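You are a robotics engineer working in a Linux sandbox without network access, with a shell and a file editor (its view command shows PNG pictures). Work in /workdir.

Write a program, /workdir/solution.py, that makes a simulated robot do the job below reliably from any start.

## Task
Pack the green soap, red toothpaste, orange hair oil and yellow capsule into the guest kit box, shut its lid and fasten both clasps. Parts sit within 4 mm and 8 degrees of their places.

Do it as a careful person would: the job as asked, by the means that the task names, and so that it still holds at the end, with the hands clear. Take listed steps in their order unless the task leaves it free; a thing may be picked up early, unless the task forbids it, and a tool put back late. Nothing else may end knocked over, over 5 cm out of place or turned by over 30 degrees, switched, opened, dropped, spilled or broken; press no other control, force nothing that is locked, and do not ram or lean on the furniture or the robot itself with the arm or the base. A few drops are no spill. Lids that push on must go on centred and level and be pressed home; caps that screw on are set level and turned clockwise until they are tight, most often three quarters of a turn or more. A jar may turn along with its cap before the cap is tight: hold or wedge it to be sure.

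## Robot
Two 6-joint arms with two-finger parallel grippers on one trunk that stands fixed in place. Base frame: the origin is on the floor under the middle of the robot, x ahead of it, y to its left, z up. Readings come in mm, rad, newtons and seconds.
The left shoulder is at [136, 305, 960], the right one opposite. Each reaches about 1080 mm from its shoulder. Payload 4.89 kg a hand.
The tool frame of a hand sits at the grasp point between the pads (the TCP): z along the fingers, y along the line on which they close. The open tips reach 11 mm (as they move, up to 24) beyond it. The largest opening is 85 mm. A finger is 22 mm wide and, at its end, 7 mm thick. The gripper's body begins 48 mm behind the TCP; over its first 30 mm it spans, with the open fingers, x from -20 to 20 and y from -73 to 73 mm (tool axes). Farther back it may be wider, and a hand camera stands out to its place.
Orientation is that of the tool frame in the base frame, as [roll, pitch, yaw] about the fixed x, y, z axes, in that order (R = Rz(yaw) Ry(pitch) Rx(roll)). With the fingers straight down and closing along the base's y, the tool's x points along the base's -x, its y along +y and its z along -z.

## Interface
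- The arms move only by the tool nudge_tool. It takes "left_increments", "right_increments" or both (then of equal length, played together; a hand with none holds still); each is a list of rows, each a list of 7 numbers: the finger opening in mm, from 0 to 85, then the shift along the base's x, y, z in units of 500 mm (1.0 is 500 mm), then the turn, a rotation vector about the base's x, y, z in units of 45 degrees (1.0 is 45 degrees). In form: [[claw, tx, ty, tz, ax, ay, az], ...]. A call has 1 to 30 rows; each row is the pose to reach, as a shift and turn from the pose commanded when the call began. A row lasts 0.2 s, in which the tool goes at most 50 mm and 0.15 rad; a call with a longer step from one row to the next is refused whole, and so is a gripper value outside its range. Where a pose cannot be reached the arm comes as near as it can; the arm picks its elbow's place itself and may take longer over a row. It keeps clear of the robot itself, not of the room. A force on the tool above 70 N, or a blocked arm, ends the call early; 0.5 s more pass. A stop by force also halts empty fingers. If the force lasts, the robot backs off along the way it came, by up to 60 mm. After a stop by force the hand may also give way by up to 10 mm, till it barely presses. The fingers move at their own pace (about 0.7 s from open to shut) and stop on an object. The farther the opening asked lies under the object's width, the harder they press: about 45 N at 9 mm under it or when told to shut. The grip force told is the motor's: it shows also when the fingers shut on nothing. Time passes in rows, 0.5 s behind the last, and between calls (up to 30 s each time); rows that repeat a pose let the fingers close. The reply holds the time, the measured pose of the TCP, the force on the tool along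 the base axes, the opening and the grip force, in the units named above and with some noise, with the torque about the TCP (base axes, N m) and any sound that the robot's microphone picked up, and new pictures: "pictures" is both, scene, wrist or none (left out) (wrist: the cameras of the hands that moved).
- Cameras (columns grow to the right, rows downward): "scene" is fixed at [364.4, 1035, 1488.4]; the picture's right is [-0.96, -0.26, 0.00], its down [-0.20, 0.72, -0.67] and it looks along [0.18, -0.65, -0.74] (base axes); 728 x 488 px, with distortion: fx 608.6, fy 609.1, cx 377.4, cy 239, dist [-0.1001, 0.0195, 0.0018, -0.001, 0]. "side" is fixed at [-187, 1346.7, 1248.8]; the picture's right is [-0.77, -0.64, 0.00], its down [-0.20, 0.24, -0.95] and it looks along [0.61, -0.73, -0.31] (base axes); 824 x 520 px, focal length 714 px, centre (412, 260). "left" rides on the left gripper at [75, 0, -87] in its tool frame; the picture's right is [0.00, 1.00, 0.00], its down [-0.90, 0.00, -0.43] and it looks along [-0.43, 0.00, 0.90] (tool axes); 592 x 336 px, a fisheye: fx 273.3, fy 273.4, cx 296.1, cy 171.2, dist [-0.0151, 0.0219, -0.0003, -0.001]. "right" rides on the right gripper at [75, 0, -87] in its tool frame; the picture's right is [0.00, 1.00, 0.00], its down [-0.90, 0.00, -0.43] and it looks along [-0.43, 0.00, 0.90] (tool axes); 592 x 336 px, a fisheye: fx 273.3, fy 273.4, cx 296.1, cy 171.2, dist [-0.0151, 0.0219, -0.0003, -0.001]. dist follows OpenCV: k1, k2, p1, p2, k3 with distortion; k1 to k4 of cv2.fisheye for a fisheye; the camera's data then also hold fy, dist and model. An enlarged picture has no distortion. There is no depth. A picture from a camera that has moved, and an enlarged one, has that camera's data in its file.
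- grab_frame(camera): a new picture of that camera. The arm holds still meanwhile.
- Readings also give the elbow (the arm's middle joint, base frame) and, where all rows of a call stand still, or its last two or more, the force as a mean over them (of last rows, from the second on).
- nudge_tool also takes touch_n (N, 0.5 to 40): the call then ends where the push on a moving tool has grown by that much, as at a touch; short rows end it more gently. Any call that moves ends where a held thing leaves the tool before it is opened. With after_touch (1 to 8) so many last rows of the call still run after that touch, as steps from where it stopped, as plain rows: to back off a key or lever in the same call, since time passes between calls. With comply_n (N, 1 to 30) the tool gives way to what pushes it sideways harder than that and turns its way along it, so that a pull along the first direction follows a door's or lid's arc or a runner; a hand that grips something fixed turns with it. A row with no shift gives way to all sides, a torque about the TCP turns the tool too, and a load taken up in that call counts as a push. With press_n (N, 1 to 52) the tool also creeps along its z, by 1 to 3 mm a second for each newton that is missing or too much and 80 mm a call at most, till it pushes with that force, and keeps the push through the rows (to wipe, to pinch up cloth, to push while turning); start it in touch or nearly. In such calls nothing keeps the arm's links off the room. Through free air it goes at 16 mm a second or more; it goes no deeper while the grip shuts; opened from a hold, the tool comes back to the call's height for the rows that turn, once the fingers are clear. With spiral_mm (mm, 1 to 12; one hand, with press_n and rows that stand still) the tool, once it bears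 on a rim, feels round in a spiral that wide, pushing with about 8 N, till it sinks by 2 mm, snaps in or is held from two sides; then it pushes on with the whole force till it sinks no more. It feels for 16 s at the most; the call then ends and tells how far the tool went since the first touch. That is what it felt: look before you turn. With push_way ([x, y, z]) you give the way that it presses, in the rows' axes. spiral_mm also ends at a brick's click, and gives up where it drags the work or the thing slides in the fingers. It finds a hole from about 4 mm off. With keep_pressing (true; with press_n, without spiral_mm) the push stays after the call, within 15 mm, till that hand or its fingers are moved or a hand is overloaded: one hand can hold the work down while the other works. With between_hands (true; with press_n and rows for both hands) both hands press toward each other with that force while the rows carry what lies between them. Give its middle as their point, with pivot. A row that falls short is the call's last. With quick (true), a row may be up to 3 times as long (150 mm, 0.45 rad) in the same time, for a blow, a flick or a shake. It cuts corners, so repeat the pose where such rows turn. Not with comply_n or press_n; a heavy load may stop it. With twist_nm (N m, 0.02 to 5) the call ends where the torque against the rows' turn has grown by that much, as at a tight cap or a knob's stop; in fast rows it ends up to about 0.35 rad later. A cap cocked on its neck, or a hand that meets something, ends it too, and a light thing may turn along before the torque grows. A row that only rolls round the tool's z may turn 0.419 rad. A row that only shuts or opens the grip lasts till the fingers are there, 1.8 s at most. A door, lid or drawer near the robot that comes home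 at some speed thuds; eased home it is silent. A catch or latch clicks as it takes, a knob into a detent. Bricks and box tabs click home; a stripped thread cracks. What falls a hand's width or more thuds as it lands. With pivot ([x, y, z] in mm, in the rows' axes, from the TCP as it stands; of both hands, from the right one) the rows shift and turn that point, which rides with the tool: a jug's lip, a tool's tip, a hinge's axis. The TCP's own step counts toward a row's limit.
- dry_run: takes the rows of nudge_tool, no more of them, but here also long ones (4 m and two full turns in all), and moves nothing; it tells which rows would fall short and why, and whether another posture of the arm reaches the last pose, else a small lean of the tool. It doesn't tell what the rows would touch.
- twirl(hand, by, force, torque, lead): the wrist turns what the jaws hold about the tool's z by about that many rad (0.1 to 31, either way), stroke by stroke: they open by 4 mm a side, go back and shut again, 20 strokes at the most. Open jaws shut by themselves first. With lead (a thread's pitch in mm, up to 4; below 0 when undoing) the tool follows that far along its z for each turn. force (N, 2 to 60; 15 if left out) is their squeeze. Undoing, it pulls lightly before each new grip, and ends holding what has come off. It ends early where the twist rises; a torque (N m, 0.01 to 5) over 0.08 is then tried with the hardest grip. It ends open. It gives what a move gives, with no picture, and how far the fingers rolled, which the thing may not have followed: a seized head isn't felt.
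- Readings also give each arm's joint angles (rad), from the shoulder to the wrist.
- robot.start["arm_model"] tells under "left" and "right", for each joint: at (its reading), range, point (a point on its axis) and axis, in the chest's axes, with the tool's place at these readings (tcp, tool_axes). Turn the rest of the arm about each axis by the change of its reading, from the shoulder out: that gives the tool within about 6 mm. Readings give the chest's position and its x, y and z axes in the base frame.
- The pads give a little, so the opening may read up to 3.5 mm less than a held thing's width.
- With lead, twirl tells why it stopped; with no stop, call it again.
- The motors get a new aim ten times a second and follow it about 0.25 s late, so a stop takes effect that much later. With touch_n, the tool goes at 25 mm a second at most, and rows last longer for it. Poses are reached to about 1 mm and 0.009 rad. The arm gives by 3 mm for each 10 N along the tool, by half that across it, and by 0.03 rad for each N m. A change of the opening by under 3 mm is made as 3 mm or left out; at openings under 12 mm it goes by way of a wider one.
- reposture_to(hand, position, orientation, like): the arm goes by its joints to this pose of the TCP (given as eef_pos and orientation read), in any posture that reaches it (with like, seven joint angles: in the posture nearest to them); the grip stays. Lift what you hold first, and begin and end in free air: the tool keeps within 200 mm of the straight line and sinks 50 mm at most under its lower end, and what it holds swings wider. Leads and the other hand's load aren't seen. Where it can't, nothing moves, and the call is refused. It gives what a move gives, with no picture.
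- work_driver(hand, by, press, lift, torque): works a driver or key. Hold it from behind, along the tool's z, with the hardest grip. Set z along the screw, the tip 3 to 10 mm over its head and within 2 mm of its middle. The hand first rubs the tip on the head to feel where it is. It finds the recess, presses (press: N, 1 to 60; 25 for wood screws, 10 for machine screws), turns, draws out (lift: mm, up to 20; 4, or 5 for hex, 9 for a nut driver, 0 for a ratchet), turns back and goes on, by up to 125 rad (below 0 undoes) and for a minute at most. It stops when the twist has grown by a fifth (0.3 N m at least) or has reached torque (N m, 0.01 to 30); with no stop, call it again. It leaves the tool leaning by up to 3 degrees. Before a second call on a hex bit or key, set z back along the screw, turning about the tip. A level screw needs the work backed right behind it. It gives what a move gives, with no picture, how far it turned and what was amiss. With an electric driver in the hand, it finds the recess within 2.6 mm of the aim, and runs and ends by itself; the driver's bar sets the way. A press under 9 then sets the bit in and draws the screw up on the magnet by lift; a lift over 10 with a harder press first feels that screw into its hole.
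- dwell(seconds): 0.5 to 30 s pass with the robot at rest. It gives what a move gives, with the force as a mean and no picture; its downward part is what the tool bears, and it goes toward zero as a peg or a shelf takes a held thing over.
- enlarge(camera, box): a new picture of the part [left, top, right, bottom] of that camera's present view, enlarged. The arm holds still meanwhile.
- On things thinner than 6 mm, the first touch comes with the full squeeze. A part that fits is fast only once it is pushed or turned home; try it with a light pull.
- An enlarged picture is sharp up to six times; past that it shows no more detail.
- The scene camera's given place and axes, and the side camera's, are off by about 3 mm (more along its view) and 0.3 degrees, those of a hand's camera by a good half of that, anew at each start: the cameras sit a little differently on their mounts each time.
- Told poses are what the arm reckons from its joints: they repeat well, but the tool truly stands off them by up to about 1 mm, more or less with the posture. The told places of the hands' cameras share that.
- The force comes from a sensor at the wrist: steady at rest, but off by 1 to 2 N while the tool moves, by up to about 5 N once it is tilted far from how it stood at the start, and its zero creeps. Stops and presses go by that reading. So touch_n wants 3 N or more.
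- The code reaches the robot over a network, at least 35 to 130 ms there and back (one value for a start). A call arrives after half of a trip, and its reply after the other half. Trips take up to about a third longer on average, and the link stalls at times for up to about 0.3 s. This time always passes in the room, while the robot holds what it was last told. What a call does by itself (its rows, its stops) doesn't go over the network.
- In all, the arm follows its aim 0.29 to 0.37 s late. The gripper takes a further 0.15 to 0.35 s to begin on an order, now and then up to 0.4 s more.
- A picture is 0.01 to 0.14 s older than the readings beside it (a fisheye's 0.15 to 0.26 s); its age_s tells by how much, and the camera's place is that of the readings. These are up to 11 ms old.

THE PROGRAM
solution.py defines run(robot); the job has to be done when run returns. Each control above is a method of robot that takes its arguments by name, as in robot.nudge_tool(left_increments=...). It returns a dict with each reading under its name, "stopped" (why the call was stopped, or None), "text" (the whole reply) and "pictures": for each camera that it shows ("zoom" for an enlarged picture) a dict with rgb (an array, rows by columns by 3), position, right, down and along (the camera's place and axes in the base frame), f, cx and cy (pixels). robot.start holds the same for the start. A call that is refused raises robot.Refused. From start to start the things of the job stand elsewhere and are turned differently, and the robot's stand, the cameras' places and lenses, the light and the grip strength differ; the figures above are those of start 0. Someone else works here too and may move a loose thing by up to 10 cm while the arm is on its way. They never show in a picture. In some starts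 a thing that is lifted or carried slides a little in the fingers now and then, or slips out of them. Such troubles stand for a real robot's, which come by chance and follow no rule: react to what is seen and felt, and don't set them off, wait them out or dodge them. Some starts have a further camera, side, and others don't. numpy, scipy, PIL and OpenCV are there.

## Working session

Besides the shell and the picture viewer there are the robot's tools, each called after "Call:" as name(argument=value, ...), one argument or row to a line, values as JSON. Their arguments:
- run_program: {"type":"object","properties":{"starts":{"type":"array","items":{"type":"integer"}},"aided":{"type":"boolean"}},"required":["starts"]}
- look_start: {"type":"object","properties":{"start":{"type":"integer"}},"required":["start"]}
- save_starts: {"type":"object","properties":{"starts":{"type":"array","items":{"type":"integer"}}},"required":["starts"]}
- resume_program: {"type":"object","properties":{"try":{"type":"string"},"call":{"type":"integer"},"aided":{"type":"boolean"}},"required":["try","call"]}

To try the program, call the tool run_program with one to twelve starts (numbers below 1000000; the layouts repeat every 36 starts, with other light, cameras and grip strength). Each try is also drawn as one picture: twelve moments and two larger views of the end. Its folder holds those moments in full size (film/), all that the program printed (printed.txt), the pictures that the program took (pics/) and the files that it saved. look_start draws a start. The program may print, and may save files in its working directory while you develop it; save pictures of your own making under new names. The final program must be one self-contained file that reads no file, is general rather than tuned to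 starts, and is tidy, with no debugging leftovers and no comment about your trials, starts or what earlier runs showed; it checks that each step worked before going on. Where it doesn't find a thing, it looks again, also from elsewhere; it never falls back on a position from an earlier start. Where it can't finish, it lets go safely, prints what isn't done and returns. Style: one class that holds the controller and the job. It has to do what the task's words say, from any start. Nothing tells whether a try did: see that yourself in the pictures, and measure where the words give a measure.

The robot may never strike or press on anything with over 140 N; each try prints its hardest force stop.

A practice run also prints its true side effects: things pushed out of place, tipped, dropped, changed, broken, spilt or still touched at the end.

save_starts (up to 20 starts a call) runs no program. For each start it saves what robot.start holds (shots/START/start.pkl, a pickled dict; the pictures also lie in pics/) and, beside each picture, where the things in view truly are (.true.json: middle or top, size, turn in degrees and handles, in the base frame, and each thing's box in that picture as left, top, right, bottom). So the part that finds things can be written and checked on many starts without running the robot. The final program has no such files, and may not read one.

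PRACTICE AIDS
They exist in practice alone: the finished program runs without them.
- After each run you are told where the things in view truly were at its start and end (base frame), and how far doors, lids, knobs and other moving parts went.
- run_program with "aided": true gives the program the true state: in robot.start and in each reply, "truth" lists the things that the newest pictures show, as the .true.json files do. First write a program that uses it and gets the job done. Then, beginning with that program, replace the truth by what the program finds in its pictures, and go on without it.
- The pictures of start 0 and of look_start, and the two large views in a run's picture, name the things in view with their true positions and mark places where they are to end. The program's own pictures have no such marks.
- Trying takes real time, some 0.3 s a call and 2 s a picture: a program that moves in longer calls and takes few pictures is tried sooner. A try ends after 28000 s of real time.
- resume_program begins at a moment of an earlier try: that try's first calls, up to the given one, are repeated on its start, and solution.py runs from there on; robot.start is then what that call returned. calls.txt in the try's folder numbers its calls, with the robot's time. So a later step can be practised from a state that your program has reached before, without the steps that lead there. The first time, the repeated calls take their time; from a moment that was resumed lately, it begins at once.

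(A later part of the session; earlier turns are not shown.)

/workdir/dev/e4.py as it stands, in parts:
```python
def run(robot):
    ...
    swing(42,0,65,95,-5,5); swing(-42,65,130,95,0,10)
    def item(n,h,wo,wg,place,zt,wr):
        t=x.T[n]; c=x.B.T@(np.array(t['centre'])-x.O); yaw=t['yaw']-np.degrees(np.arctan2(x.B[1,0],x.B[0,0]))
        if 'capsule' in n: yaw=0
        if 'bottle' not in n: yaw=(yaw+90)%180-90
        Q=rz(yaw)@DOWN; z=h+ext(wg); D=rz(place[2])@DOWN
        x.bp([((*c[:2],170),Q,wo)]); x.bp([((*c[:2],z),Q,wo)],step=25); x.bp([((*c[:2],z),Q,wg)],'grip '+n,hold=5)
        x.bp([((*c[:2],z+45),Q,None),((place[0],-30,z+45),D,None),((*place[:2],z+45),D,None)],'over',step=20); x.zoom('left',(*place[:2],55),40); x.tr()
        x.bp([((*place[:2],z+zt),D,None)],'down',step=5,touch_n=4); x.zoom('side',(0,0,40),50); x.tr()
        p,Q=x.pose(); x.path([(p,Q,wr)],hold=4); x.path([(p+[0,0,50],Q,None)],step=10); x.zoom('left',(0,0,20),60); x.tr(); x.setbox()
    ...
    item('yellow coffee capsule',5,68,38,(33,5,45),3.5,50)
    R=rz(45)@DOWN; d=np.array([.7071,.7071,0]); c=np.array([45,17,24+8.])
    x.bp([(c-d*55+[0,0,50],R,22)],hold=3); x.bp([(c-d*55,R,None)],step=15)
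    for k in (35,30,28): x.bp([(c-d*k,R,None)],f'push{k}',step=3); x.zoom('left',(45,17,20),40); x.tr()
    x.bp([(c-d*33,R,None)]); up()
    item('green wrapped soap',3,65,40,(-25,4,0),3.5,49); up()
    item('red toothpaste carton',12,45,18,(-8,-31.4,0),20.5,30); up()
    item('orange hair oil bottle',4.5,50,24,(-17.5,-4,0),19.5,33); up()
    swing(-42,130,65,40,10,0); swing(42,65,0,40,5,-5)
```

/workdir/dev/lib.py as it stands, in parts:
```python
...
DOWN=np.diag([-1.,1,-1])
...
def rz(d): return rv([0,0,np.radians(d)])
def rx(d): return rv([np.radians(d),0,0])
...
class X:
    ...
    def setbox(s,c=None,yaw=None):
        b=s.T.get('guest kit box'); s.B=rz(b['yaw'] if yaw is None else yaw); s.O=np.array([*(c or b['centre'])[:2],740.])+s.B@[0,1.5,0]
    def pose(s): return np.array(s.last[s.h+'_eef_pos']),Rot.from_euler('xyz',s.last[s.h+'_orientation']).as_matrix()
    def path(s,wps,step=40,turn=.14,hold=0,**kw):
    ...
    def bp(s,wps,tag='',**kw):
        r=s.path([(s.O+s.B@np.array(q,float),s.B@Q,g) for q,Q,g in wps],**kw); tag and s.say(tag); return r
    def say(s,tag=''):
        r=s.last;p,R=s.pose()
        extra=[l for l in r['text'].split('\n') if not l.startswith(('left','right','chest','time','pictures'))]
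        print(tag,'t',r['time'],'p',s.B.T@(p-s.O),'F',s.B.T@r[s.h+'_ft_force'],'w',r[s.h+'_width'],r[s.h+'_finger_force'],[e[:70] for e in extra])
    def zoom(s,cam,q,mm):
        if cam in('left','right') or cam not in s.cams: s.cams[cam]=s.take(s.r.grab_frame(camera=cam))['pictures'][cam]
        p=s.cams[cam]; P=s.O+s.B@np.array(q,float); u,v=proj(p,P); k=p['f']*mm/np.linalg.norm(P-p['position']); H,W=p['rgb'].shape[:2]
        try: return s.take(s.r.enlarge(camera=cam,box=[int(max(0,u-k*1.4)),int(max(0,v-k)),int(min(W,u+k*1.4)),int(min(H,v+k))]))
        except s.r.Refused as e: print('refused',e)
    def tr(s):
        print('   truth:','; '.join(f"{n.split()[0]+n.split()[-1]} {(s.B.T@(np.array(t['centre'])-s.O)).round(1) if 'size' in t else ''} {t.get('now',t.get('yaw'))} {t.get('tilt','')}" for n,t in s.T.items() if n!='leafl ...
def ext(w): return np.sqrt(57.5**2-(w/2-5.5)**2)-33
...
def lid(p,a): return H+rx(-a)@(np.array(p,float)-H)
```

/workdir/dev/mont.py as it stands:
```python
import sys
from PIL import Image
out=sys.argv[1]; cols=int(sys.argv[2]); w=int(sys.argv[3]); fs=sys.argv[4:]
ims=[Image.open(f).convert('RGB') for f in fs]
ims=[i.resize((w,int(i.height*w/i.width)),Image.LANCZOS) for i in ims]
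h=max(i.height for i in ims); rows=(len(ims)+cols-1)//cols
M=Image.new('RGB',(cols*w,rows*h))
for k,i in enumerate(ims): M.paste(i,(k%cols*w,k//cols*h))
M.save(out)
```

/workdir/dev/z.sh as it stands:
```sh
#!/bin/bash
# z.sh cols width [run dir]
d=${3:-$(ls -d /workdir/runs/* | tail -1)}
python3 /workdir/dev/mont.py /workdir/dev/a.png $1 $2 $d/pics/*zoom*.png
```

Call:
run_program(
  starts=[38],
  aided=true,
)

```text
start 38: the program ran to its end; ended at 183 s after 100 calls; force stops 0; side effects: gk oil on the floor; picture: runs/010_start38/film.png
truly, at the start (base frame, mm): guest kit box middle [682.0, 122.0, 756.0], turned 25.0 degrees; red toothpaste carton middle [791.0, 248.0, 749.0], turned -112.0 degrees; green wrapped soap middle [873.0, 154.0, 748.0], turned 47.0 degrees; yellow coffee capsule middle [554.0, -78.0, 753.0], turned 50.0 degrees; orange hair oil bottle middle [517.0, 24.0, 748.0], turned -19.0 degrees; guest box lid middle [682.0, 123.0, 780.0], turned to -0.0 degrees (shut 0.0, open 170.0)
truly, at the end (base frame, mm): guest kit box middle [220.0, 653.0, 16.0], turned 150.0 degrees; red toothpaste carton middle [243.0, 675.0, 51.0], turned -33.0 degrees; green wrapped soap middle [873.0, 154.0, 748.0], turned 47.0 degrees; yellow coffee capsule middle [675.0, 219.0, 753.0], turned 96.0 degrees; orange hair oil bottle middle [215.0, 540.0, 8.0], turned 152.0 degrees
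truly, parts that move: guest box lid turns from 0 (shut) to 170 (open) degrees: -0 at the start, -0 to 65.5 on the way, 14.3 at the end; right clasp turns from 0 (shut) to 95 (open) degrees: 39.5 at the start, 39.5 to 39.5 on the way, 39.5 at the end; left clasp turns from 0 (shut) to 95 (open) degrees: 95 at the start, 79 to 95 on the way, 79 at the end; bench scale tare button slides from 0 (shut) to 2 (open) mm: -0 at the start, -0 to -0 on the way, -0 at the end
-2.4 16. ] 25.0 0; guestlid  65.4 ; rightclasp  39.5 ; leftclasp  95.0 
grip t 22.6 p [-41.65   8.32 154.  ] F [-0.35 -0.28  0.  ] w 12.9 17.0 []
swung t 26.4 p [-42.51 115.09 134.5 ] F [ 1.31 -0.5  -0.3 ] w 12.9 17.4 []
   truth: guestbox [-1.3 78.5 50. ] 25.0 76; guestlid  14.7 
grip yellow coffee capsule t 36.8 p [-198.03 -216.65   28.5 ] F [-0.32  0.25  0.1 ] w 40.9 16.4 []
over t 41.5 p [33.2   4.96 73.  ] F [ 0.72 -0.1  -0.2 ] w 40.9 15.9 []
   truth: yellowcapsule [33.7  5.4 58. ] 95.0 0
down t 44.4 p [32.97  4.95 30.9 ] F [-0.1  -0.72 -0.5 ] w 40.9 16.0 ['heard: thud']
   truth: yellowcapsule [33.7  5.4 16. ] 95.0 0
   truth: yellowcapsule [33.7  5.4 13. ] 96.0 0
push35 t 57.2 p [19.98 -7.51 31.9 ] F [ 0.16 -0.48 -1.2 ] w 21.6 0.0 []
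   truth: 
push30 t 58.7 p [24.04 -4.13 31.8 ] F [ 0.29 -1.1  -0.5 ] w 21.6 0.1 []
   truth: 
push28 t 60.0 p [24.89 -3.41 31.9 ] F [ 0.14 -0.84 -1.2 ] w 21.6 0.1 []
   truth: 
grip green wrapped soap t 68.0 p [-275.43   31.16  168.3 ] F [ 0.15 -0.26 -0.9 ] w 40.3 0.0 []
over t 78.8 p [474.03 -62.34 167.6 ] F [ 0.2  -0.35 -0.7 ] w 40.3 0.1 []
refused -251 is not a number from 0 to 336
   truth: 
down t 103.2 p [-26.22   3.92  28.6 ] F [ 0.09 -0.76 -0.7 ] w 40.3 0.0 []
refused 1331 is not a number from 0 to 824
   truth: 
   truth: 
grip red toothpaste carton t 117.3 p [-696.76   63.53   36.8 ] F [ 0.55 -0.95 -0.9 ] w 20.7 8.4 []
over t 126.7 p [ -7.68 -30.99  80.7 ] F [-0.81 -0.   -0.9 ] w 20.7 8.4 []
   truth: redcarton [ -8.6 -30.7  53. ] -29.0 0
down t 128.8 p [ -7.82 -31.76  57.5 ] F [-0.12 -0.19  0.1 ] w 20.7 7.3 []
refused 1331 is not a number from 0 to 824
   truth: redcarton [ -8.1 -31.6  29. ] -29.0 0
   truth: 
grip orange hair oil bottle t 143.7 p [-571.84  393.96   28.3 ] F [ 0.29 -0.3  -0.4 ] w 27.2 17.0 []
over t 153.3 p [-18.04  -4.06  73.9 ] F [ 0.13 -0.62 -1.5 ] w 27.2 17.7 []
   truth: orangebottle [-18.2  -3.9  53. ] 150.0 0
down t 155.6 p [-17.54  -4.12  48.1 ] F [ 0.44 -0.56  0.  ] w 27.2 17.3 []
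refused 1331 is not a number from 0 to 824
   truth: orangebottle [-17.4  -3.4  27. ] 150.0 0
   truth: 
grip t 166.2 p [-33.34  73.24 183.4 ] F [ 0.04  0.14 -1.3 ] w 10.4 0.1 []
swung t 167.1 p [-33.34  73.24 183.4 ] F [-0.02 -0.36 -1.6 ] w 10.4 0.1 []
refused 1264 is not a number from 0 to 824
   truth: 
grip t 175.8 p [ 42.21  -2.42 145.  ] F [-0.09 -0.05 -1.9 ] w 10.4 0.1 []
swung t 179.6 p [ 42.23 -65.45  58.9 ] F [-1.24 -0.25  0.  ] w 10.4 0.2 []
refused 1264 is not a number from 0 to 824
   truth:
```

```bash
cd /workdir; dev/z.sh 7 280; head -24 runs/010*/printed.txt | cut -c1-220
```

```text
grip t 10.9 p [ 42.25 -65.89  58.9 ] F [0.  0.  0.3] w 12.9 16.0 []
swung t 14.7 p [ 41.86  -2.59 145.1 ] F [ 0.64 -0.52  0.  ] w 12.9 18.3 []
   truth: guestbox [-0.4 -2.4 16. ] 25.0 0; guestlid  65.4 ; rightclasp  39.5 ; leftclasp  95.0 
grip t 22.6 p [-41.65   8.32 154.  ] F [-0.35 -0.28  0.  ] w 12.9 17.0 []
swung t 26.4 p [-42.51 115.09 134.5 ] F [ 1.31 -0.5  -0.3 ] w 12.9 17.4 []
   truth: guestbox [-1.3 78.5 50. ] 25.0 76; guestlid  14.7 
grip yellow coffee capsule t 36.8 p [-198.03 -216.65   28.5 ] F [-0.32  0.25  0.1 ] w 40.9 16.4 []
over t 41.5 p [33.2   4.96 73.  ] F [ 0.72 -0.1  -0.2 ] w 40.9 15.9 []
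   truth: yellowcapsule [33.7  5.4 58. ] 95.0 0
down t 44.4 p [32.97  4.95 30.9 ] F [-0.1  -0.72 -0.5 ] w 40.9 16.0 ['heard: thud']
   truth: yellowcapsule [33.7  5.4 16. ] 95.0 0
   truth: yellowcapsule [33.7  5.4 13. ] 96.0 0
push35 t 57.2 p [19.98 -7.51 31.9 ] F [ 0.16 -0.48 -1.2 ] w 21.6 0.0 []
   truth: 
push30 t 58.7 p [24.04 -4.13 31.8 ] F [ 0.29 -1.1  -0.5 ] w 21.6 0.1 []
   truth: 
push28 t 60.0 p [24.89 -3.41 31.9 ] F [ 0.14 -0.84 -1.2 ] w 21.6 0.1 []
   truth: 
grip green wrapped soap t 68.0 p [-275.43   31.16  168.3 ] F [ 0.15 -0.26 -0.9 ] w 40.3 0.0 []
over t 78.8 p [474.03 -62.34 167.6 ] F [ 0.2  -0.35 -0.7 ] w 40.3 0.1 []
refused -251 is not a number from 0 to 336
   truth: 
down t 103.2 p [-26.22   3.92  28.6 ] F [ 0.09 -0.76 -0.7 ] w 40.3 0.0 []
refused 1331 is not a number from 0 to 824
```

View /workdir/dev/a.png

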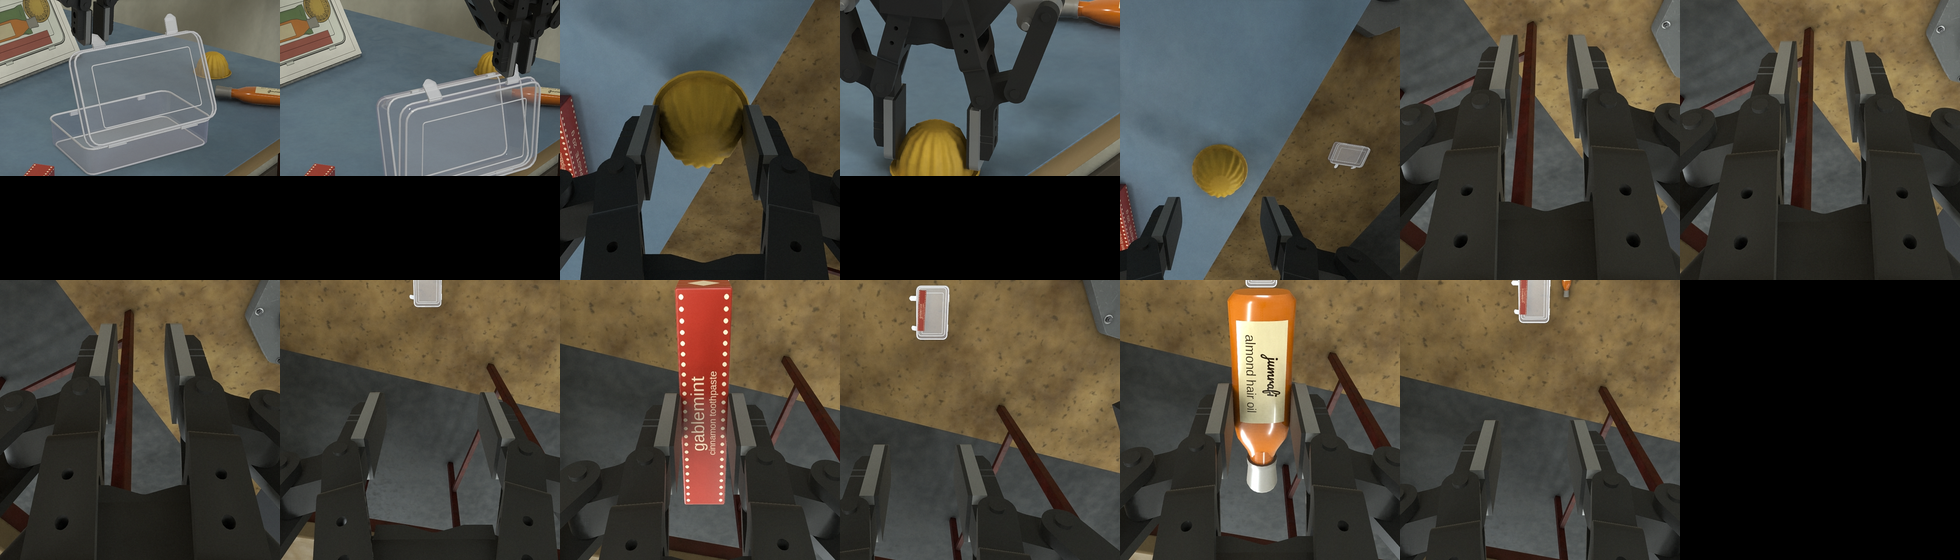

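```bash
cd /workdir
cat > dev/e5.py <<'E'
import sys
def run(robot):
    sys.stdout=open('log.txt','w',buffering=1)
    y=X(robot,'right'); p,Q=y.pose(); y.path([((*p[:2],1120),Q,None),((440,-420,1120),Q,None)])
    x=X(robot,'left'); x.setbox()
    def look(): x.zoom('side',(0,20,90),100); x.tr()
    def swing(cx,a0,a1,c0,t0,t1,lift=0,g=11):
        P=np.array([cx,-48,37.]); e=np.radians(c0-90+a0); d=np.array([0,-np.cos(e),np.sin(e)])
        Q0=rx(-t0)@rz(90)@DOWN
        off=(d*16+Q0[:,2]*4 if e<.6 else d*9)-Q0[:,2]*24.5
        def at(f):
            T=rx(-(t1-t0)*f); return lid(P,a0+(a1-a0)*f)+T@off+[0,0,lift*min(1,f*6)],T@Q0
        p,Q=at(0)
        x.bp([((*p[:2],190),Q,30)],hold=2); x.bp([(p,Q,30)],step=20)
        x.bp([(p,Q,g)],'grip',hold=4)
        x.bp([(*at(f),None) for f in np.linspace(0,1,20)],'swung'); look()
        p,Q=at(1)
        if lift:
            x.bp([(p+[0,0,60],Q,None)],step=3); look(); x.bp([(p,Q,None)],step=3)
        x.bp([(p,Q,30)],hold=4); x.bp([((*p[:2],190),Q,30)]); look(); x.setbox()
    swing(42,0,65,95,-5,5); swing(-42,65,130,95,-40,25,2,7)
E
cat dev/lib.py dev/e5.py > solution.py
```

```text
(no output)
```

Call:
run_program(
  starts=[38,3,4,9,10,14,59,63],
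  aided=true,
)

```text
start 38: the program ran to its end; ended at 43 s after 20 calls; force stops 0; side effects: none; picture: runs/011_start38/film.png
truly, at the start (base frame, mm): guest kit box middle [682.0, 122.0, 756.0], turned 25.0 degrees; red toothpaste carton middle [791.0, 248.0, 749.0], turned -112.0 degrees; green wrapped soap middle [873.0, 154.0, 748.0], turned 47.0 degrees; yellow coffee capsule middle [554.0, -78.0, 753.0], turned 50.0 degrees; orange hair oil bottle middle [517.0, 24.0, 748.0], turned -19.0 degrees; guest box lid middle [682.0, 123.0, 780.0], turned to -0.0 degrees (shut 0.0, open 170.0)
truly, at the end (base frame, mm): guest kit box middle [682.0, 124.0, 756.0], turned 25.0 degrees; red toothpaste carton middle [791.0, 248.0, 749.0], turned -112.0 degrees; green wrapped soap middle [873.0, 154.0, 748.0], turned 47.0 degrees; yellow coffee capsule middle [554.0, -78.0, 753.0], turned 50.0 degrees; orange hair oil bottle middle [517.0, 24.0, 748.0], turned -19.0 degrees; left clasp middle [587.0, 225.0, 838.0], turned to 95.0 degrees (shut 0.0, open 95.0); right clasp middle [666.0, 254.0, 843.0], turned to 41.1 degrees (shut 0.0, open 95.0); guest box lid middle [644.0, 204.0, 798.0], turned to 137.5 degrees (shut 0.0, open 170.0)
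truly, parts that move: guest box lid turns from 0 (shut) to 170 (open) degrees: -0 at the start, -0 to 164.5 on the way, 137.5 at the end; right clasp turns from 0 (shut) to 95 (open) degrees: 41.1 at the start, 41.1 to 41.1 on the way, 41.1 at the end; left clasp turns from 0 (shut) to 95 (open) degrees: 95 at the start, 94.9 to 95 on the way, 95 at the end

start 3: the program ran to its end; ended at 40 s after 20 calls; force stops 0; side effects: none; picture: runs/011_start3/film.png
truly, at the start (base frame, mm): guest kit box middle [626.0, 99.0, 756.0], turned -33.0 degrees; red toothpaste carton middle [773.0, 254.0, 749.0], turned -99.0 degrees; green wrapped soap middle [939.0, 193.0, 748.0], turned -15.0 degrees; yellow coffee capsule middle [807.0, 9.0, 753.0], turned 3.0 degrees; orange hair oil bottle middle [554.0, -128.0, 748.0], turned 149.0 degrees; guest box lid middle [626.0, 100.0, 780.0], turned to -0.0 degrees (shut 0.0, open 170.0); leaflet middle [889.0, -132.0, 873.0], turned -135.0 degrees
truly, at the end (base frame, mm): guest kit box middle [628.0, 100.0, 756.0], turned -33.0 degrees; red toothpaste carton middle [773.0, 254.0, 749.0], turned -99.0 degrees; green wrapped soap middle [939.0, 193.0, 748.0], turned -15.0 degrees; yellow coffee capsule middle [807.0, 9.0, 753.0], turned 3.0 degrees; orange hair oil bottle middle [554.0, -128.0, 748.0], turned 149.0 degrees; left clasp middle [660.0, 227.0, 847.0], turned to 95.0 degrees (shut 0.0, open 95.0); right clasp middle [726.0, 174.0, 851.0], turned to 40.5 degrees (shut 0.0, open 95.0); guest box lid middle [674.0, 172.0, 802.0], turned to 131.0 degrees (shut 0.0, open 170.0); leaflet middle [889.0, -132.0, 873.0], turned -135.0 degrees
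truly, parts that move: guest box lid turns from 0 (shut) to 170 (open) degrees: -0 at the start, -0 to 165.3 on the way, 131 at the end; right clasp turns from 0 (shut) to 95 (open) degrees: 40.9 at the start, 40.5 to 40.9 on the way, 40.5 at the end; left clasp turns from 0 (shut) to 95 (open) degrees: 95 at the start, 94.7 to 95 on the way, 95 at the end

start 4: the program ran to its end; ended at 42 s after 20 calls; force stops 0; side effects: none; picture: runs/011_start4/film.png
truly, at the start (base frame, mm): guest kit box middle [511.0, -24.0, 756.0], turned 26.0 degrees; red toothpaste carton middle [809.0, 210.0, 749.0], turned 50.0 degrees; green wrapped soap middle [729.0, 56.0, 748.0], turned -102.0 degrees; yellow coffee capsule middle [659.0, -70.0, 753.0], turned 91.0 degrees; orange hair oil bottle middle [598.0, 177.0, 748.0], turned -77.0 degrees; leaflet middle [883.0, -73.0, 873.0], turned -134.0 degrees; left clasp middle [499.0, -93.0, 780.0], turned to 95.0 degrees (shut 0.0, open 95.0); guest box lid middle [511.0, -22.0, 780.0], turned to -0.0 degrees (shut 0.0, open 170.0)
truly, at the end (base frame, mm): guest kit box middle [509.0, -22.0, 756.0], turned 26.0 degrees; red toothpaste carton middle [809.0, 210.0, 749.0], turned 50.0 degrees; green wrapped soap middle [729.0, 56.0, 748.0], turned -102.0 degrees; yellow coffee capsule middle [659.0, -70.0, 753.0], turned 91.0 degrees; orange hair oil bottle middle [598.0, 177.0, 748.0], turned -77.0 degrees; left clasp middle [416.0, 72.0, 845.0], turned to 95.0 degrees (shut 0.0, open 95.0); right clasp middle [496.0, 101.0, 850.0], turned to 40.4 degrees (shut 0.0, open 95.0); guest box lid middle [471.0, 55.0, 802.0], turned to 132.3 degrees (shut 0.0, open 170.0)
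truly, parts that move: left clasp turns from 0 (shut) to 95 (open) degrees: 95 at the start, 94.7 to 95 on the way, 95 at the end; guest box lid turns from 0 (shut) to 170 (open) degrees: -0 at the start, -0 to 164.7 on the way, 132.3 at the end; right clasp turns from 0 (shut) to 95 (open) degrees: 40.7 at the start, 40.4 to 40.7 on the way, 40.4 at the end

start 9: the program ran to its end; ended at 41 s after 20 calls; force stops 0; side effects: none; picture: runs/011_start9/film.png
truly, at the start (base frame, mm): guest kit box middle [739.0, 218.0, 756.0], turned 13.0 degrees; red toothpaste carton middle [925.0, 186.0, 749.0], turned -111.0 degrees; green wrapped soap middle [800.0, 48.0, 748.0], turned -141.0 degrees; yellow coffee capsule middle [719.0, -2.0, 753.0], turned -141.0 degrees; orange hair oil bottle middle [512.0, 33.0, 748.0], turned 12.0 degrees; guest box lid middle [738.0, 219.0, 780.0], turned to -0.0 degrees (shut 0.0, open 170.0); leaflet middle [947.0, -84.0, 873.0], turned -135.0 degrees
truly, at the end (base frame, mm): guest kit box middle [739.0, 220.0, 756.0], turned 13.0 degrees; red toothpaste carton middle [925.0, 186.0, 749.0], turned -111.0 degrees; green wrapped soap middle [800.0, 48.0, 748.0], turned -141.0 degrees; yellow coffee capsule middle [719.0, -2.0, 753.0], turned -141.0 degrees; orange hair oil bottle middle [512.0, 33.0, 748.0], turned 12.0 degrees; left clasp middle [670.0, 333.0, 845.0], turned to 95.0 degrees (shut 0.0, open 95.0); right clasp middle [754.0, 343.0, 850.0], turned to 41.1 degrees (shut 0.0, open 95.0); guest box lid middle [720.0, 304.0, 802.0], turned to 132.0 degrees (shut 0.0, open 170.0)
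truly, parts that move: guest box lid turns from 0 (shut) to 170 (open) degrees: -0 at the start, -0 to 164.7 on the way, 132 at the end; right clasp turns from 0 (shut) to 95 (open) degrees: 40.6 at the start, 40.6 to 41.1 on the way, 41.1 at the end; left clasp turns from 0 (shut) to 95 (open) degrees: 95 at the start, 94.9 to 95 on the way, 95 at the end

start 10: the program ran to its end; ended at 41 s after 20 calls; force stops 0; side effects: none; picture: runs/011_start10/film.png
truly, at the start (base frame, mm): guest kit box middle [674.0, -11.0, 756.0], turned -29.0 degrees; red toothpaste carton middle [736.0, 200.0, 749.0], turned 85.0 degrees; green wrapped soap middle [822.0, 88.0, 748.0], turned 5.0 degrees; yellow coffee capsule middle [616.0, -112.0, 753.0], turned -34.0 degrees; orange hair oil bottle middle [479.0, -63.0, 748.0], turned 130.0 degrees; leaflet middle [807.0, -182.0, 873.0], turned -134.0 degrees; guest box lid middle [675.0, -9.0, 780.0], turned to -0.0 degrees (shut 0.0, open 170.0)
truly, at the end (base frame, mm): guest kit box middle [676.0, -8.0, 756.0], turned -29.0 degrees; red toothpaste carton middle [736.0, 200.0, 749.0], turned 85.0 degrees; green wrapped soap middle [822.0, 88.0, 748.0], turned 5.0 degrees; yellow coffee capsule middle [616.0, -112.0, 753.0], turned -34.0 degrees; orange hair oil bottle middle [479.0, -63.0, 748.0], turned 130.0 degrees; left clasp middle [697.0, 118.0, 850.0], turned to 94.1 degrees (shut 0.0, open 95.0); right clasp middle [766.0, 69.0, 854.0], turned to 39.8 degrees (shut 0.0, open 95.0); guest box lid middle [716.0, 65.0, 804.0], turned to 128.9 degrees (shut 0.0, open 170.0); leaflet middle [807.0, -182.0, 873.0], turned -134.0 degrees
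truly, parts that move: guest box lid turns from 0 (shut) to 170 (open) degrees: -0 at the start, -0 to 164.3 on the way, 128.9 at the end; right clasp turns from 0 (shut) to 95 (open) degrees: 39.8 at the start, 39.8 to 39.8 on the way, 39.8 at the end; left clasp turns from 0 (shut) to 95 (open) degrees: 95 at the start, 94.1 to 95 on the way, 94.1 at the end

start 14: the program ran to its end; ended at 42 s after 20 calls; force stops 0; side effects: none; picture: runs/011_start14/film.png
truly, at the start (base frame, mm): guest kit box middle [556.0, 46.0, 756.0], turned -65.0 degrees; red toothpaste carton middle [811.0, 313.0, 749.0], turned -36.0 degrees; green wrapped soap middle [783.0, 97.0, 748.0], turned -178.0 degrees; yellow coffee capsule middle [447.0, -44.0, 753.0], turned -132.0 degrees; orange hair oil bottle middle [650.0, -41.0, 748.0], turned -148.0 degrees; right clasp middle [522.0, -16.0, 780.0], turned to 95.0 degrees (shut 0.0, open 95.0); guest box lid middle [557.0, 47.0, 780.0], turned to -0.0 degrees (shut 0.0, open 170.0); leaflet middle [845.0, -99.0, 873.0], turned -136.0 degrees
truly, at the end (base frame, mm): guest kit box middle [558.0, 45.0, 756.0], turned -65.0 degrees; red toothpaste carton middle [811.0, 313.0, 749.0], turned -36.0 degrees; green wrapped soap middle [783.0, 97.0, 748.0], turned -178.0 degrees; yellow coffee capsule middle [447.0, -44.0, 753.0], turned -132.0 degrees; orange hair oil bottle middle [650.0, -41.0, 748.0], turned -148.0 degrees; left clasp middle [650.0, 135.0, 849.0], turned to 94.7 degrees (shut 0.0, open 95.0); right clasp middle [677.0, 55.0, 854.0], turned to 39.3 degrees (shut 0.0, open 95.0); guest box lid middle [634.0, 81.0, 804.0], turned to 128.9 degrees (shut 0.0, open 170.0);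 leaflet middle [845.0, -99.0, 873.0], turned -136.0 degrees
truly, parts that move: right clasp turns from 0 (shut) to 95 (open) degrees: 95 at the start, 39.3 to 95 on the way, 39.3 at the end; guest box lid turns from 0 (shut) to 170 (open) degrees: -0 at the start, -0 to 164.8 on the way, 128.9 at the end; left clasp turns from 0 (shut) to 95 (open) degrees: 95 at the start, 94.7 to 95 on the way, 94.7 at the end

start 59: the program ran to its end; ended at 42 s after 20 calls; force stops 0; side effects: none; picture: runs/011_start59/film.png
truly, at the start (base frame, mm): guest kit box middle [605.0, 12.0, 756.0], turned -27.0 degrees; red toothpaste carton middle [736.0, 88.0, 749.0], turned -135.0 degrees; green wrapped soap middle [915.0, 255.0, 748.0], turned 128.0 degrees; yellow coffee capsule middle [664.0, -124.0, 753.0], turned -110.0 degrees; orange hair oil bottle middle [468.0, -83.0, 748.0], turned 175.0 degrees; left clasp middle [542.0, -20.0, 780.0], turned to 95.0 degrees (shut 0.0, open 95.0); leaflet middle [804.0, -193.0, 873.0], turned -136.0 degrees; guest box lid middle [606.0, 13.0, 780.0], turned to -0.0 degrees (shut 0.0, open 170.0)
truly, at the end (base frame, mm): guest kit box middle [605.0, 11.0, 756.0], turned -27.0 degrees; red toothpaste carton middle [736.0, 88.0, 749.0], turned -135.0 degrees; green wrapped soap middle [915.0, 255.0, 748.0], turned 128.0 degrees; yellow coffee capsule middle [664.0, -124.0, 753.0], turned -110.0 degrees; orange hair oil bottle middle [468.0, -83.0, 748.0], turned 175.0 degrees; left clasp middle [637.0, 167.0, 783.0], turned to 95.0 degrees (shut 0.0, open 95.0); right clasp middle [710.0, 125.0, 792.0], turned to 39.6 degrees (shut 0.0, open 95.0); guest box lid middle [649.0, 97.0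, 773.0], turned to 170.0 degrees (shut 0.0, open 170.0); leaflet middle [804.0, -193.0, 873.0], turned -136.0 degrees
truly, parts that move: left clasp turns from 0 (shut) to 95 (open) degrees: 95 at the start, 94.8 to 95 on the way, 95 at the end; guest box lid turns from 0 (shut) to 170 (open) degrees: -0 at the start, -0 to 170 on the way, 170 at the end; right clasp turns from 0 (shut) to 95 (open) degrees: 40 at the start, 39.6 to 40 on the way, 39.6 at the end

start 63: the program ran to its end; ended at 42 s after 20 calls; force stops 0; side effects: none; picture: runs/011_start63/film.png
truly, at the start (base frame, mm): guest kit box middle [586.0, 12.0, 756.0], turned -7.0 degrees; red toothpaste carton middle [828.0, 177.0, 749.0], turned 4.0 degrees; green wrapped soap middle [729.0, 279.0, 748.0], turned -89.0 degrees; yellow coffee capsule middle [659.0, 133.0, 753.0], turned -155.0 degrees; orange hair oil bottle middle [603.0, 223.0, 748.0], turned -151.0 degrees; guest box lid middle [586.0, 13.0, 780.0], turned to -0.0 degrees (shut 0.0, open 170.0); leaflet middle [841.0, -49.0, 873.0], turned -135.0 degrees
truly, at the end (base frame, mm): guest kit box middle [586.0, 13.0, 756.0], turned -7.0 degrees; red toothpaste carton middle [828.0, 177.0, 749.0], turned 4.0 degrees; green wrapped soap middle [729.0, 279.0, 748.0], turned -89.0 degrees; yellow coffee capsule middle [659.0, 133.0, 753.0], turned -155.0 degrees; orange hair oil bottle middle [603.0, 223.0, 748.0], turned -151.0 degrees; left clasp middle [560.0, 140.0, 848.0], turned to 94.9 degrees (shut 0.0, open 95.0); right clasp middle [642.0, 120.0, 852.0], turned to 38.2 degrees (shut 0.0, open 95.0); guest box lid middle [597.0, 97.0, 803.0], turned to 130.3 degrees (shut 0.0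, open 170.0); leaflet middle [841.0, -49.0, 873.0], turned -135.0 degrees
truly, parts that move: guest box lid turns from 0 (shut) to 170 (open) degrees: -0 at the start, -0 to 166.4 on the way, 130.3 at the end; right clasp turns from 0 (shut) to 95 (open) degrees: 38.2 at the start, 38.2 to 38.2 on the way, 38.2 at the end; left clasp turns from 0 (shut) to 95 (open) degrees: 95 at the start, 94.9 to 95 on the way, 94.9 at the end
```

```bash
cd /workdir; for d in $(ls -d runs/* | tail -8); do echo $d; grep truth $d/log.txt | sed -n '1p;3,5p' | sed 's/   truth: //;s/guest//g;s/clasp//g' | cut -c1-90; done
```

```text
runs/011_start10
box [-0.9 -2.  16. ] -29.0 0; yellowcapsule [  -1.8 -118.    13. ] -34.0 0; lid  65.3 ; ri
box [ 1.7  1.7 17. ] -28.0 1; yellowcapsule [  -1.8 -118.    13. ] -34.0 0; lid  129.8 
box [-1.3 19.5 49. ] -29.0 36; yellowcapsule [  -1.8 -118.    13. ] -34.0 0
box [ 0.3  2.1 16. ] -29.0 0; yellowcapsule [  -1.8 -118.    13. ] -34.0 0; lid  128.9 
runs/011_start14
box [-0.4 -2.4 16. ] -65.0 0; orangebottle [118.6  46.9   8. ] -148.0 0; right  39.6 ; lid
box [ 0.4  1.6 17. ] -65.0 1; orangebottle [118.1  48.3   8. ] -148.0 0; lid  129.8 
box [-1.1 22.2 50. ] -65.0 36; orangebottle [118.1  48.3   8. ] -148.0 0
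box [ 1.3  1.2 16. ] -65.0 0; orangebottle [118.1  48.3   8. ] -148.0 0; lid  128.9 
runs/011_start3
box [-0.5 -0.7 16. ] -33.0 0; lid  63.8 ; right  40.9 ; left  95.0 
box [ 0.3 -0.1 17. ] -33.0 1; lid  130.1 
box [-0.9 18.2 52. ] -33.0 36
box [ 1.1  0.4 16. ] -33.0 0; lid  131.0 
runs/011_start38
box [-0.5 -0.2 16. ] 25.0 0; lid  63.9 ; right  41.1 ; left  95.0 
box [-0.9 -1.1 18. ] 25.0 2; lid  130.4 
box [-1.4 16.8 52. ] 25.0 36
box [ 1.3 -1.  16. ] 25.0 0; lid  137.5 
runs/011_start4
box [-0.5 -0.2 16. ] 26.0 0; left  95.0 ; lid  64.8 ; right  40.7 
box [ 0.9  0.3 16. ] 26.0 0; lid  129.1 
box [-0.7 20.  50. ] 26.0 36
box [-0.   0.7 16. ] 26.0 0; lid  132.3 
runs/011_start59
box [ 2.2 -1.5 16. ] -27.0 0; left  95.0 ; lid  65.0 ; right  40.0 
box [ 0.9 -1.  18. ] -27.0 2; lid  132.5 
box [ 0.3 17.7 52. ] -27.0 36
box [-0.  -1.5 16. ] -27.0 0; lid  170.0 
runs/011_start63
box [ 0.1 -2.5 16. ] -7.0 0; lid  66.3 ; right  38.2 ; left  95.0 
box [-0.4  1.5 16. ] -7.0 1; lid  131.4 
box [-1.6 19.5 51. ] -7.0 36
box [-0.4  1.5 16. ] -7.0 0; lid  130.3 
runs/011_start9
box [ 0.2 -0.5 16. ] 13.0 0; lid  64.5 ; right  40.6 ; left  95.0 
box [-0.7 -0.3 17. ] 13.0 1; lid  129.1 
box [ 0.4 17.9 51. ] 13.0 36
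box [ 0.2 -0.5 16. ] 13.0 0; lid  132.0 
```

```bash
cd /workdir
python3 - <<'E'
e4=open('dev/e4.py').read(); e5=open('dev/e5.py').read()
a=e5[:e5.index("    swing(42,0,65")].replace("lift*min(1,f*6)","lift*min(1,f*6,(1-f)*6-.3)").replace("if lift:","if 0:")
b=e4[e4.index("    def item"):e4.index("    swing(-42,130")]
c='''    swing(-42,124,65,95,20,-42,1,7); swing(42,65,0,40,5,-5)
    R=rx(20)@DOWN
    for cx,N in ((42,25),(-42,25)):
        def A(y,z,w): return (np.array([cx,y,z])-R@[0,w/2,ext(w)],R,w)
        x.bp([A(4,110,69)],hold=2); x.bp([A(4,70,69)]); x.bp([A(4,46,69)],'down',step=3)
        x.bp([A(4,36,69)],'touch',step=1,touch_n=4)
        p,_=x.pose(); z=p[2]-740+(R@[0,69/2,ext(69)])[2]; print('z',z)
        x.bp([A(4,z-.3*N,69)],'press',step=1,hold=2)
        d=x.B@(A(4,0,63)[0]-A(4,0,69)[0]); p,Q=x.pose(); d[2]=0
        x.path([(p+d,Q,63)],step=1,hold=3); x.say('pinch')
        x.bp([A(4,z+3,70)],hold=2); x.bp([A(4,110,70)]); look(); x.setbox()
'''
open('dev/e6.py','w').write(a+"    swing(42,0,65,95,-5,5); swing(-42,65,124,95,-40,19,2,7)\n"+b+c)
E
cat dev/lib.py dev/e6.py > solution.py
```

```text
(no output)
```

Call:
run_program(
  starts=[38,4],
  aided=true,
)

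```text
start 38: the program ran to its end; ended at 182 s after 115 calls; force stops 0; side effects: none; picture: runs/012_start38/film.png
truly, at the start (base frame, mm): guest kit box middle [682.0, 122.0, 756.0], turned 25.0 degrees; red toothpaste carton middle [791.0, 248.0, 749.0], turned -112.0 degrees; green wrapped soap middle [873.0, 154.0, 748.0], turned 47.0 degrees; yellow coffee capsule middle [554.0, -78.0, 753.0], turned 50.0 degrees; orange hair oil bottle middle [517.0, 24.0, 748.0], turned -19.0 degrees; guest box lid middle [682.0, 123.0, 780.0], turned to -0.0 degrees (shut 0.0, open 170.0)
truly, at the end (base frame, mm): guest kit box middle [683.0, 123.0, 756.0], turned 24.0 degrees; red toothpaste carton middle [687.0, 93.0, 753.0], turned -156.0 degrees; green wrapped soap middle [658.0, 117.0, 752.0], turned 25.0 degrees; yellow coffee capsule middle [716.0, 159.0, 757.0], turned 94.0 degrees; orange hair oil bottle middle [668.0, 114.0, 768.0], turned 24.0 degrees; left clasp middle [664.0, 62.0, 766.0], turned to -0.0 degrees (shut 0.0, open 95.0); guest box lid middle [682.0, 125.0, 780.0], turned to -0.0 degrees (shut 0.0, open 170.0); right clasp middle [741.0, 97.0, 766.0], turned to -0.0 degrees (shut 0.0, open 95.0); leaflet middle [939.0, -71.0, 873.0], turned -135.0 degrees
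truly, parts that move: guest box lid turns from 0 (shut) to 170 (open) degrees: -0 at the start, -0 to 124.9 on the way, -0 at the end; right clasp turns from 0 (shut) to 95 (open) degrees: 39.5 at the start, -0 to 95 on the way, -0 at the end; left clasp turns from 0 (shut) to 95 (open) degrees: 95 at the start, -0 to 95 on the way, -0 at the end

start 4: the program ran to its end; ended at 205 s after 151 calls; force stops 0; side effects: gk box on the floor; gk paste on the floor; gk soap on the floor; picture: runs/012_start4/film.png
truly, at the start (base frame, mm): guest kit box middle [511.0, -24.0, 756.0], turned 26.0 degrees; red toothpaste carton middle [809.0, 210.0, 749.0], turned 50.0 degrees; green wrapped soap middle [729.0, 56.0, 748.0], turned -102.0 degrees; yellow coffee capsule middle [659.0, -70.0, 753.0], turned 91.0 degrees; orange hair oil bottle middle [598.0, 177.0, 748.0], turned -77.0 degrees; leaflet middle [883.0, -73.0, 873.0], turned -134.0 degrees; left clasp middle [499.0, -93.0, 780.0], turned to 95.0 degrees (shut 0.0, open 95.0); guest box lid middle [511.0, -22.0, 780.0], turned to -0.0 degrees (shut 0.0, open 170.0)
truly, at the end (base frame, mm): guest kit box middle [244.0, -424.0, 34.0], turned -98.0 degrees; red toothpaste carton middle [216.0, -331.0, 10.0], turned -124.0 degrees; green wrapped soap middle [162.0, -242.0, 8.0], turned 38.0 degrees; yellow coffee capsule middle [218.0, -435.0, 13.0], turned 149.0 degrees; orange hair oil bottle middle [492.0, -32.0, 748.0], turned 29.0 degrees
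truly, parts that move: left clasp turns from 0 (shut) to 95 (open) degrees: 95 at the start, 93.5 to 95 on the way, 93.5 at the end; guest box lid turns from 0 (shut) to 170 (open) degrees: -0 at the start, -0 to 126.9 on the way, 126.9 at the end; right clasp turns from 0 (shut) to 95 (open) degrees: 41 at the start, 41 to 41 on the way, 41 at the end
```

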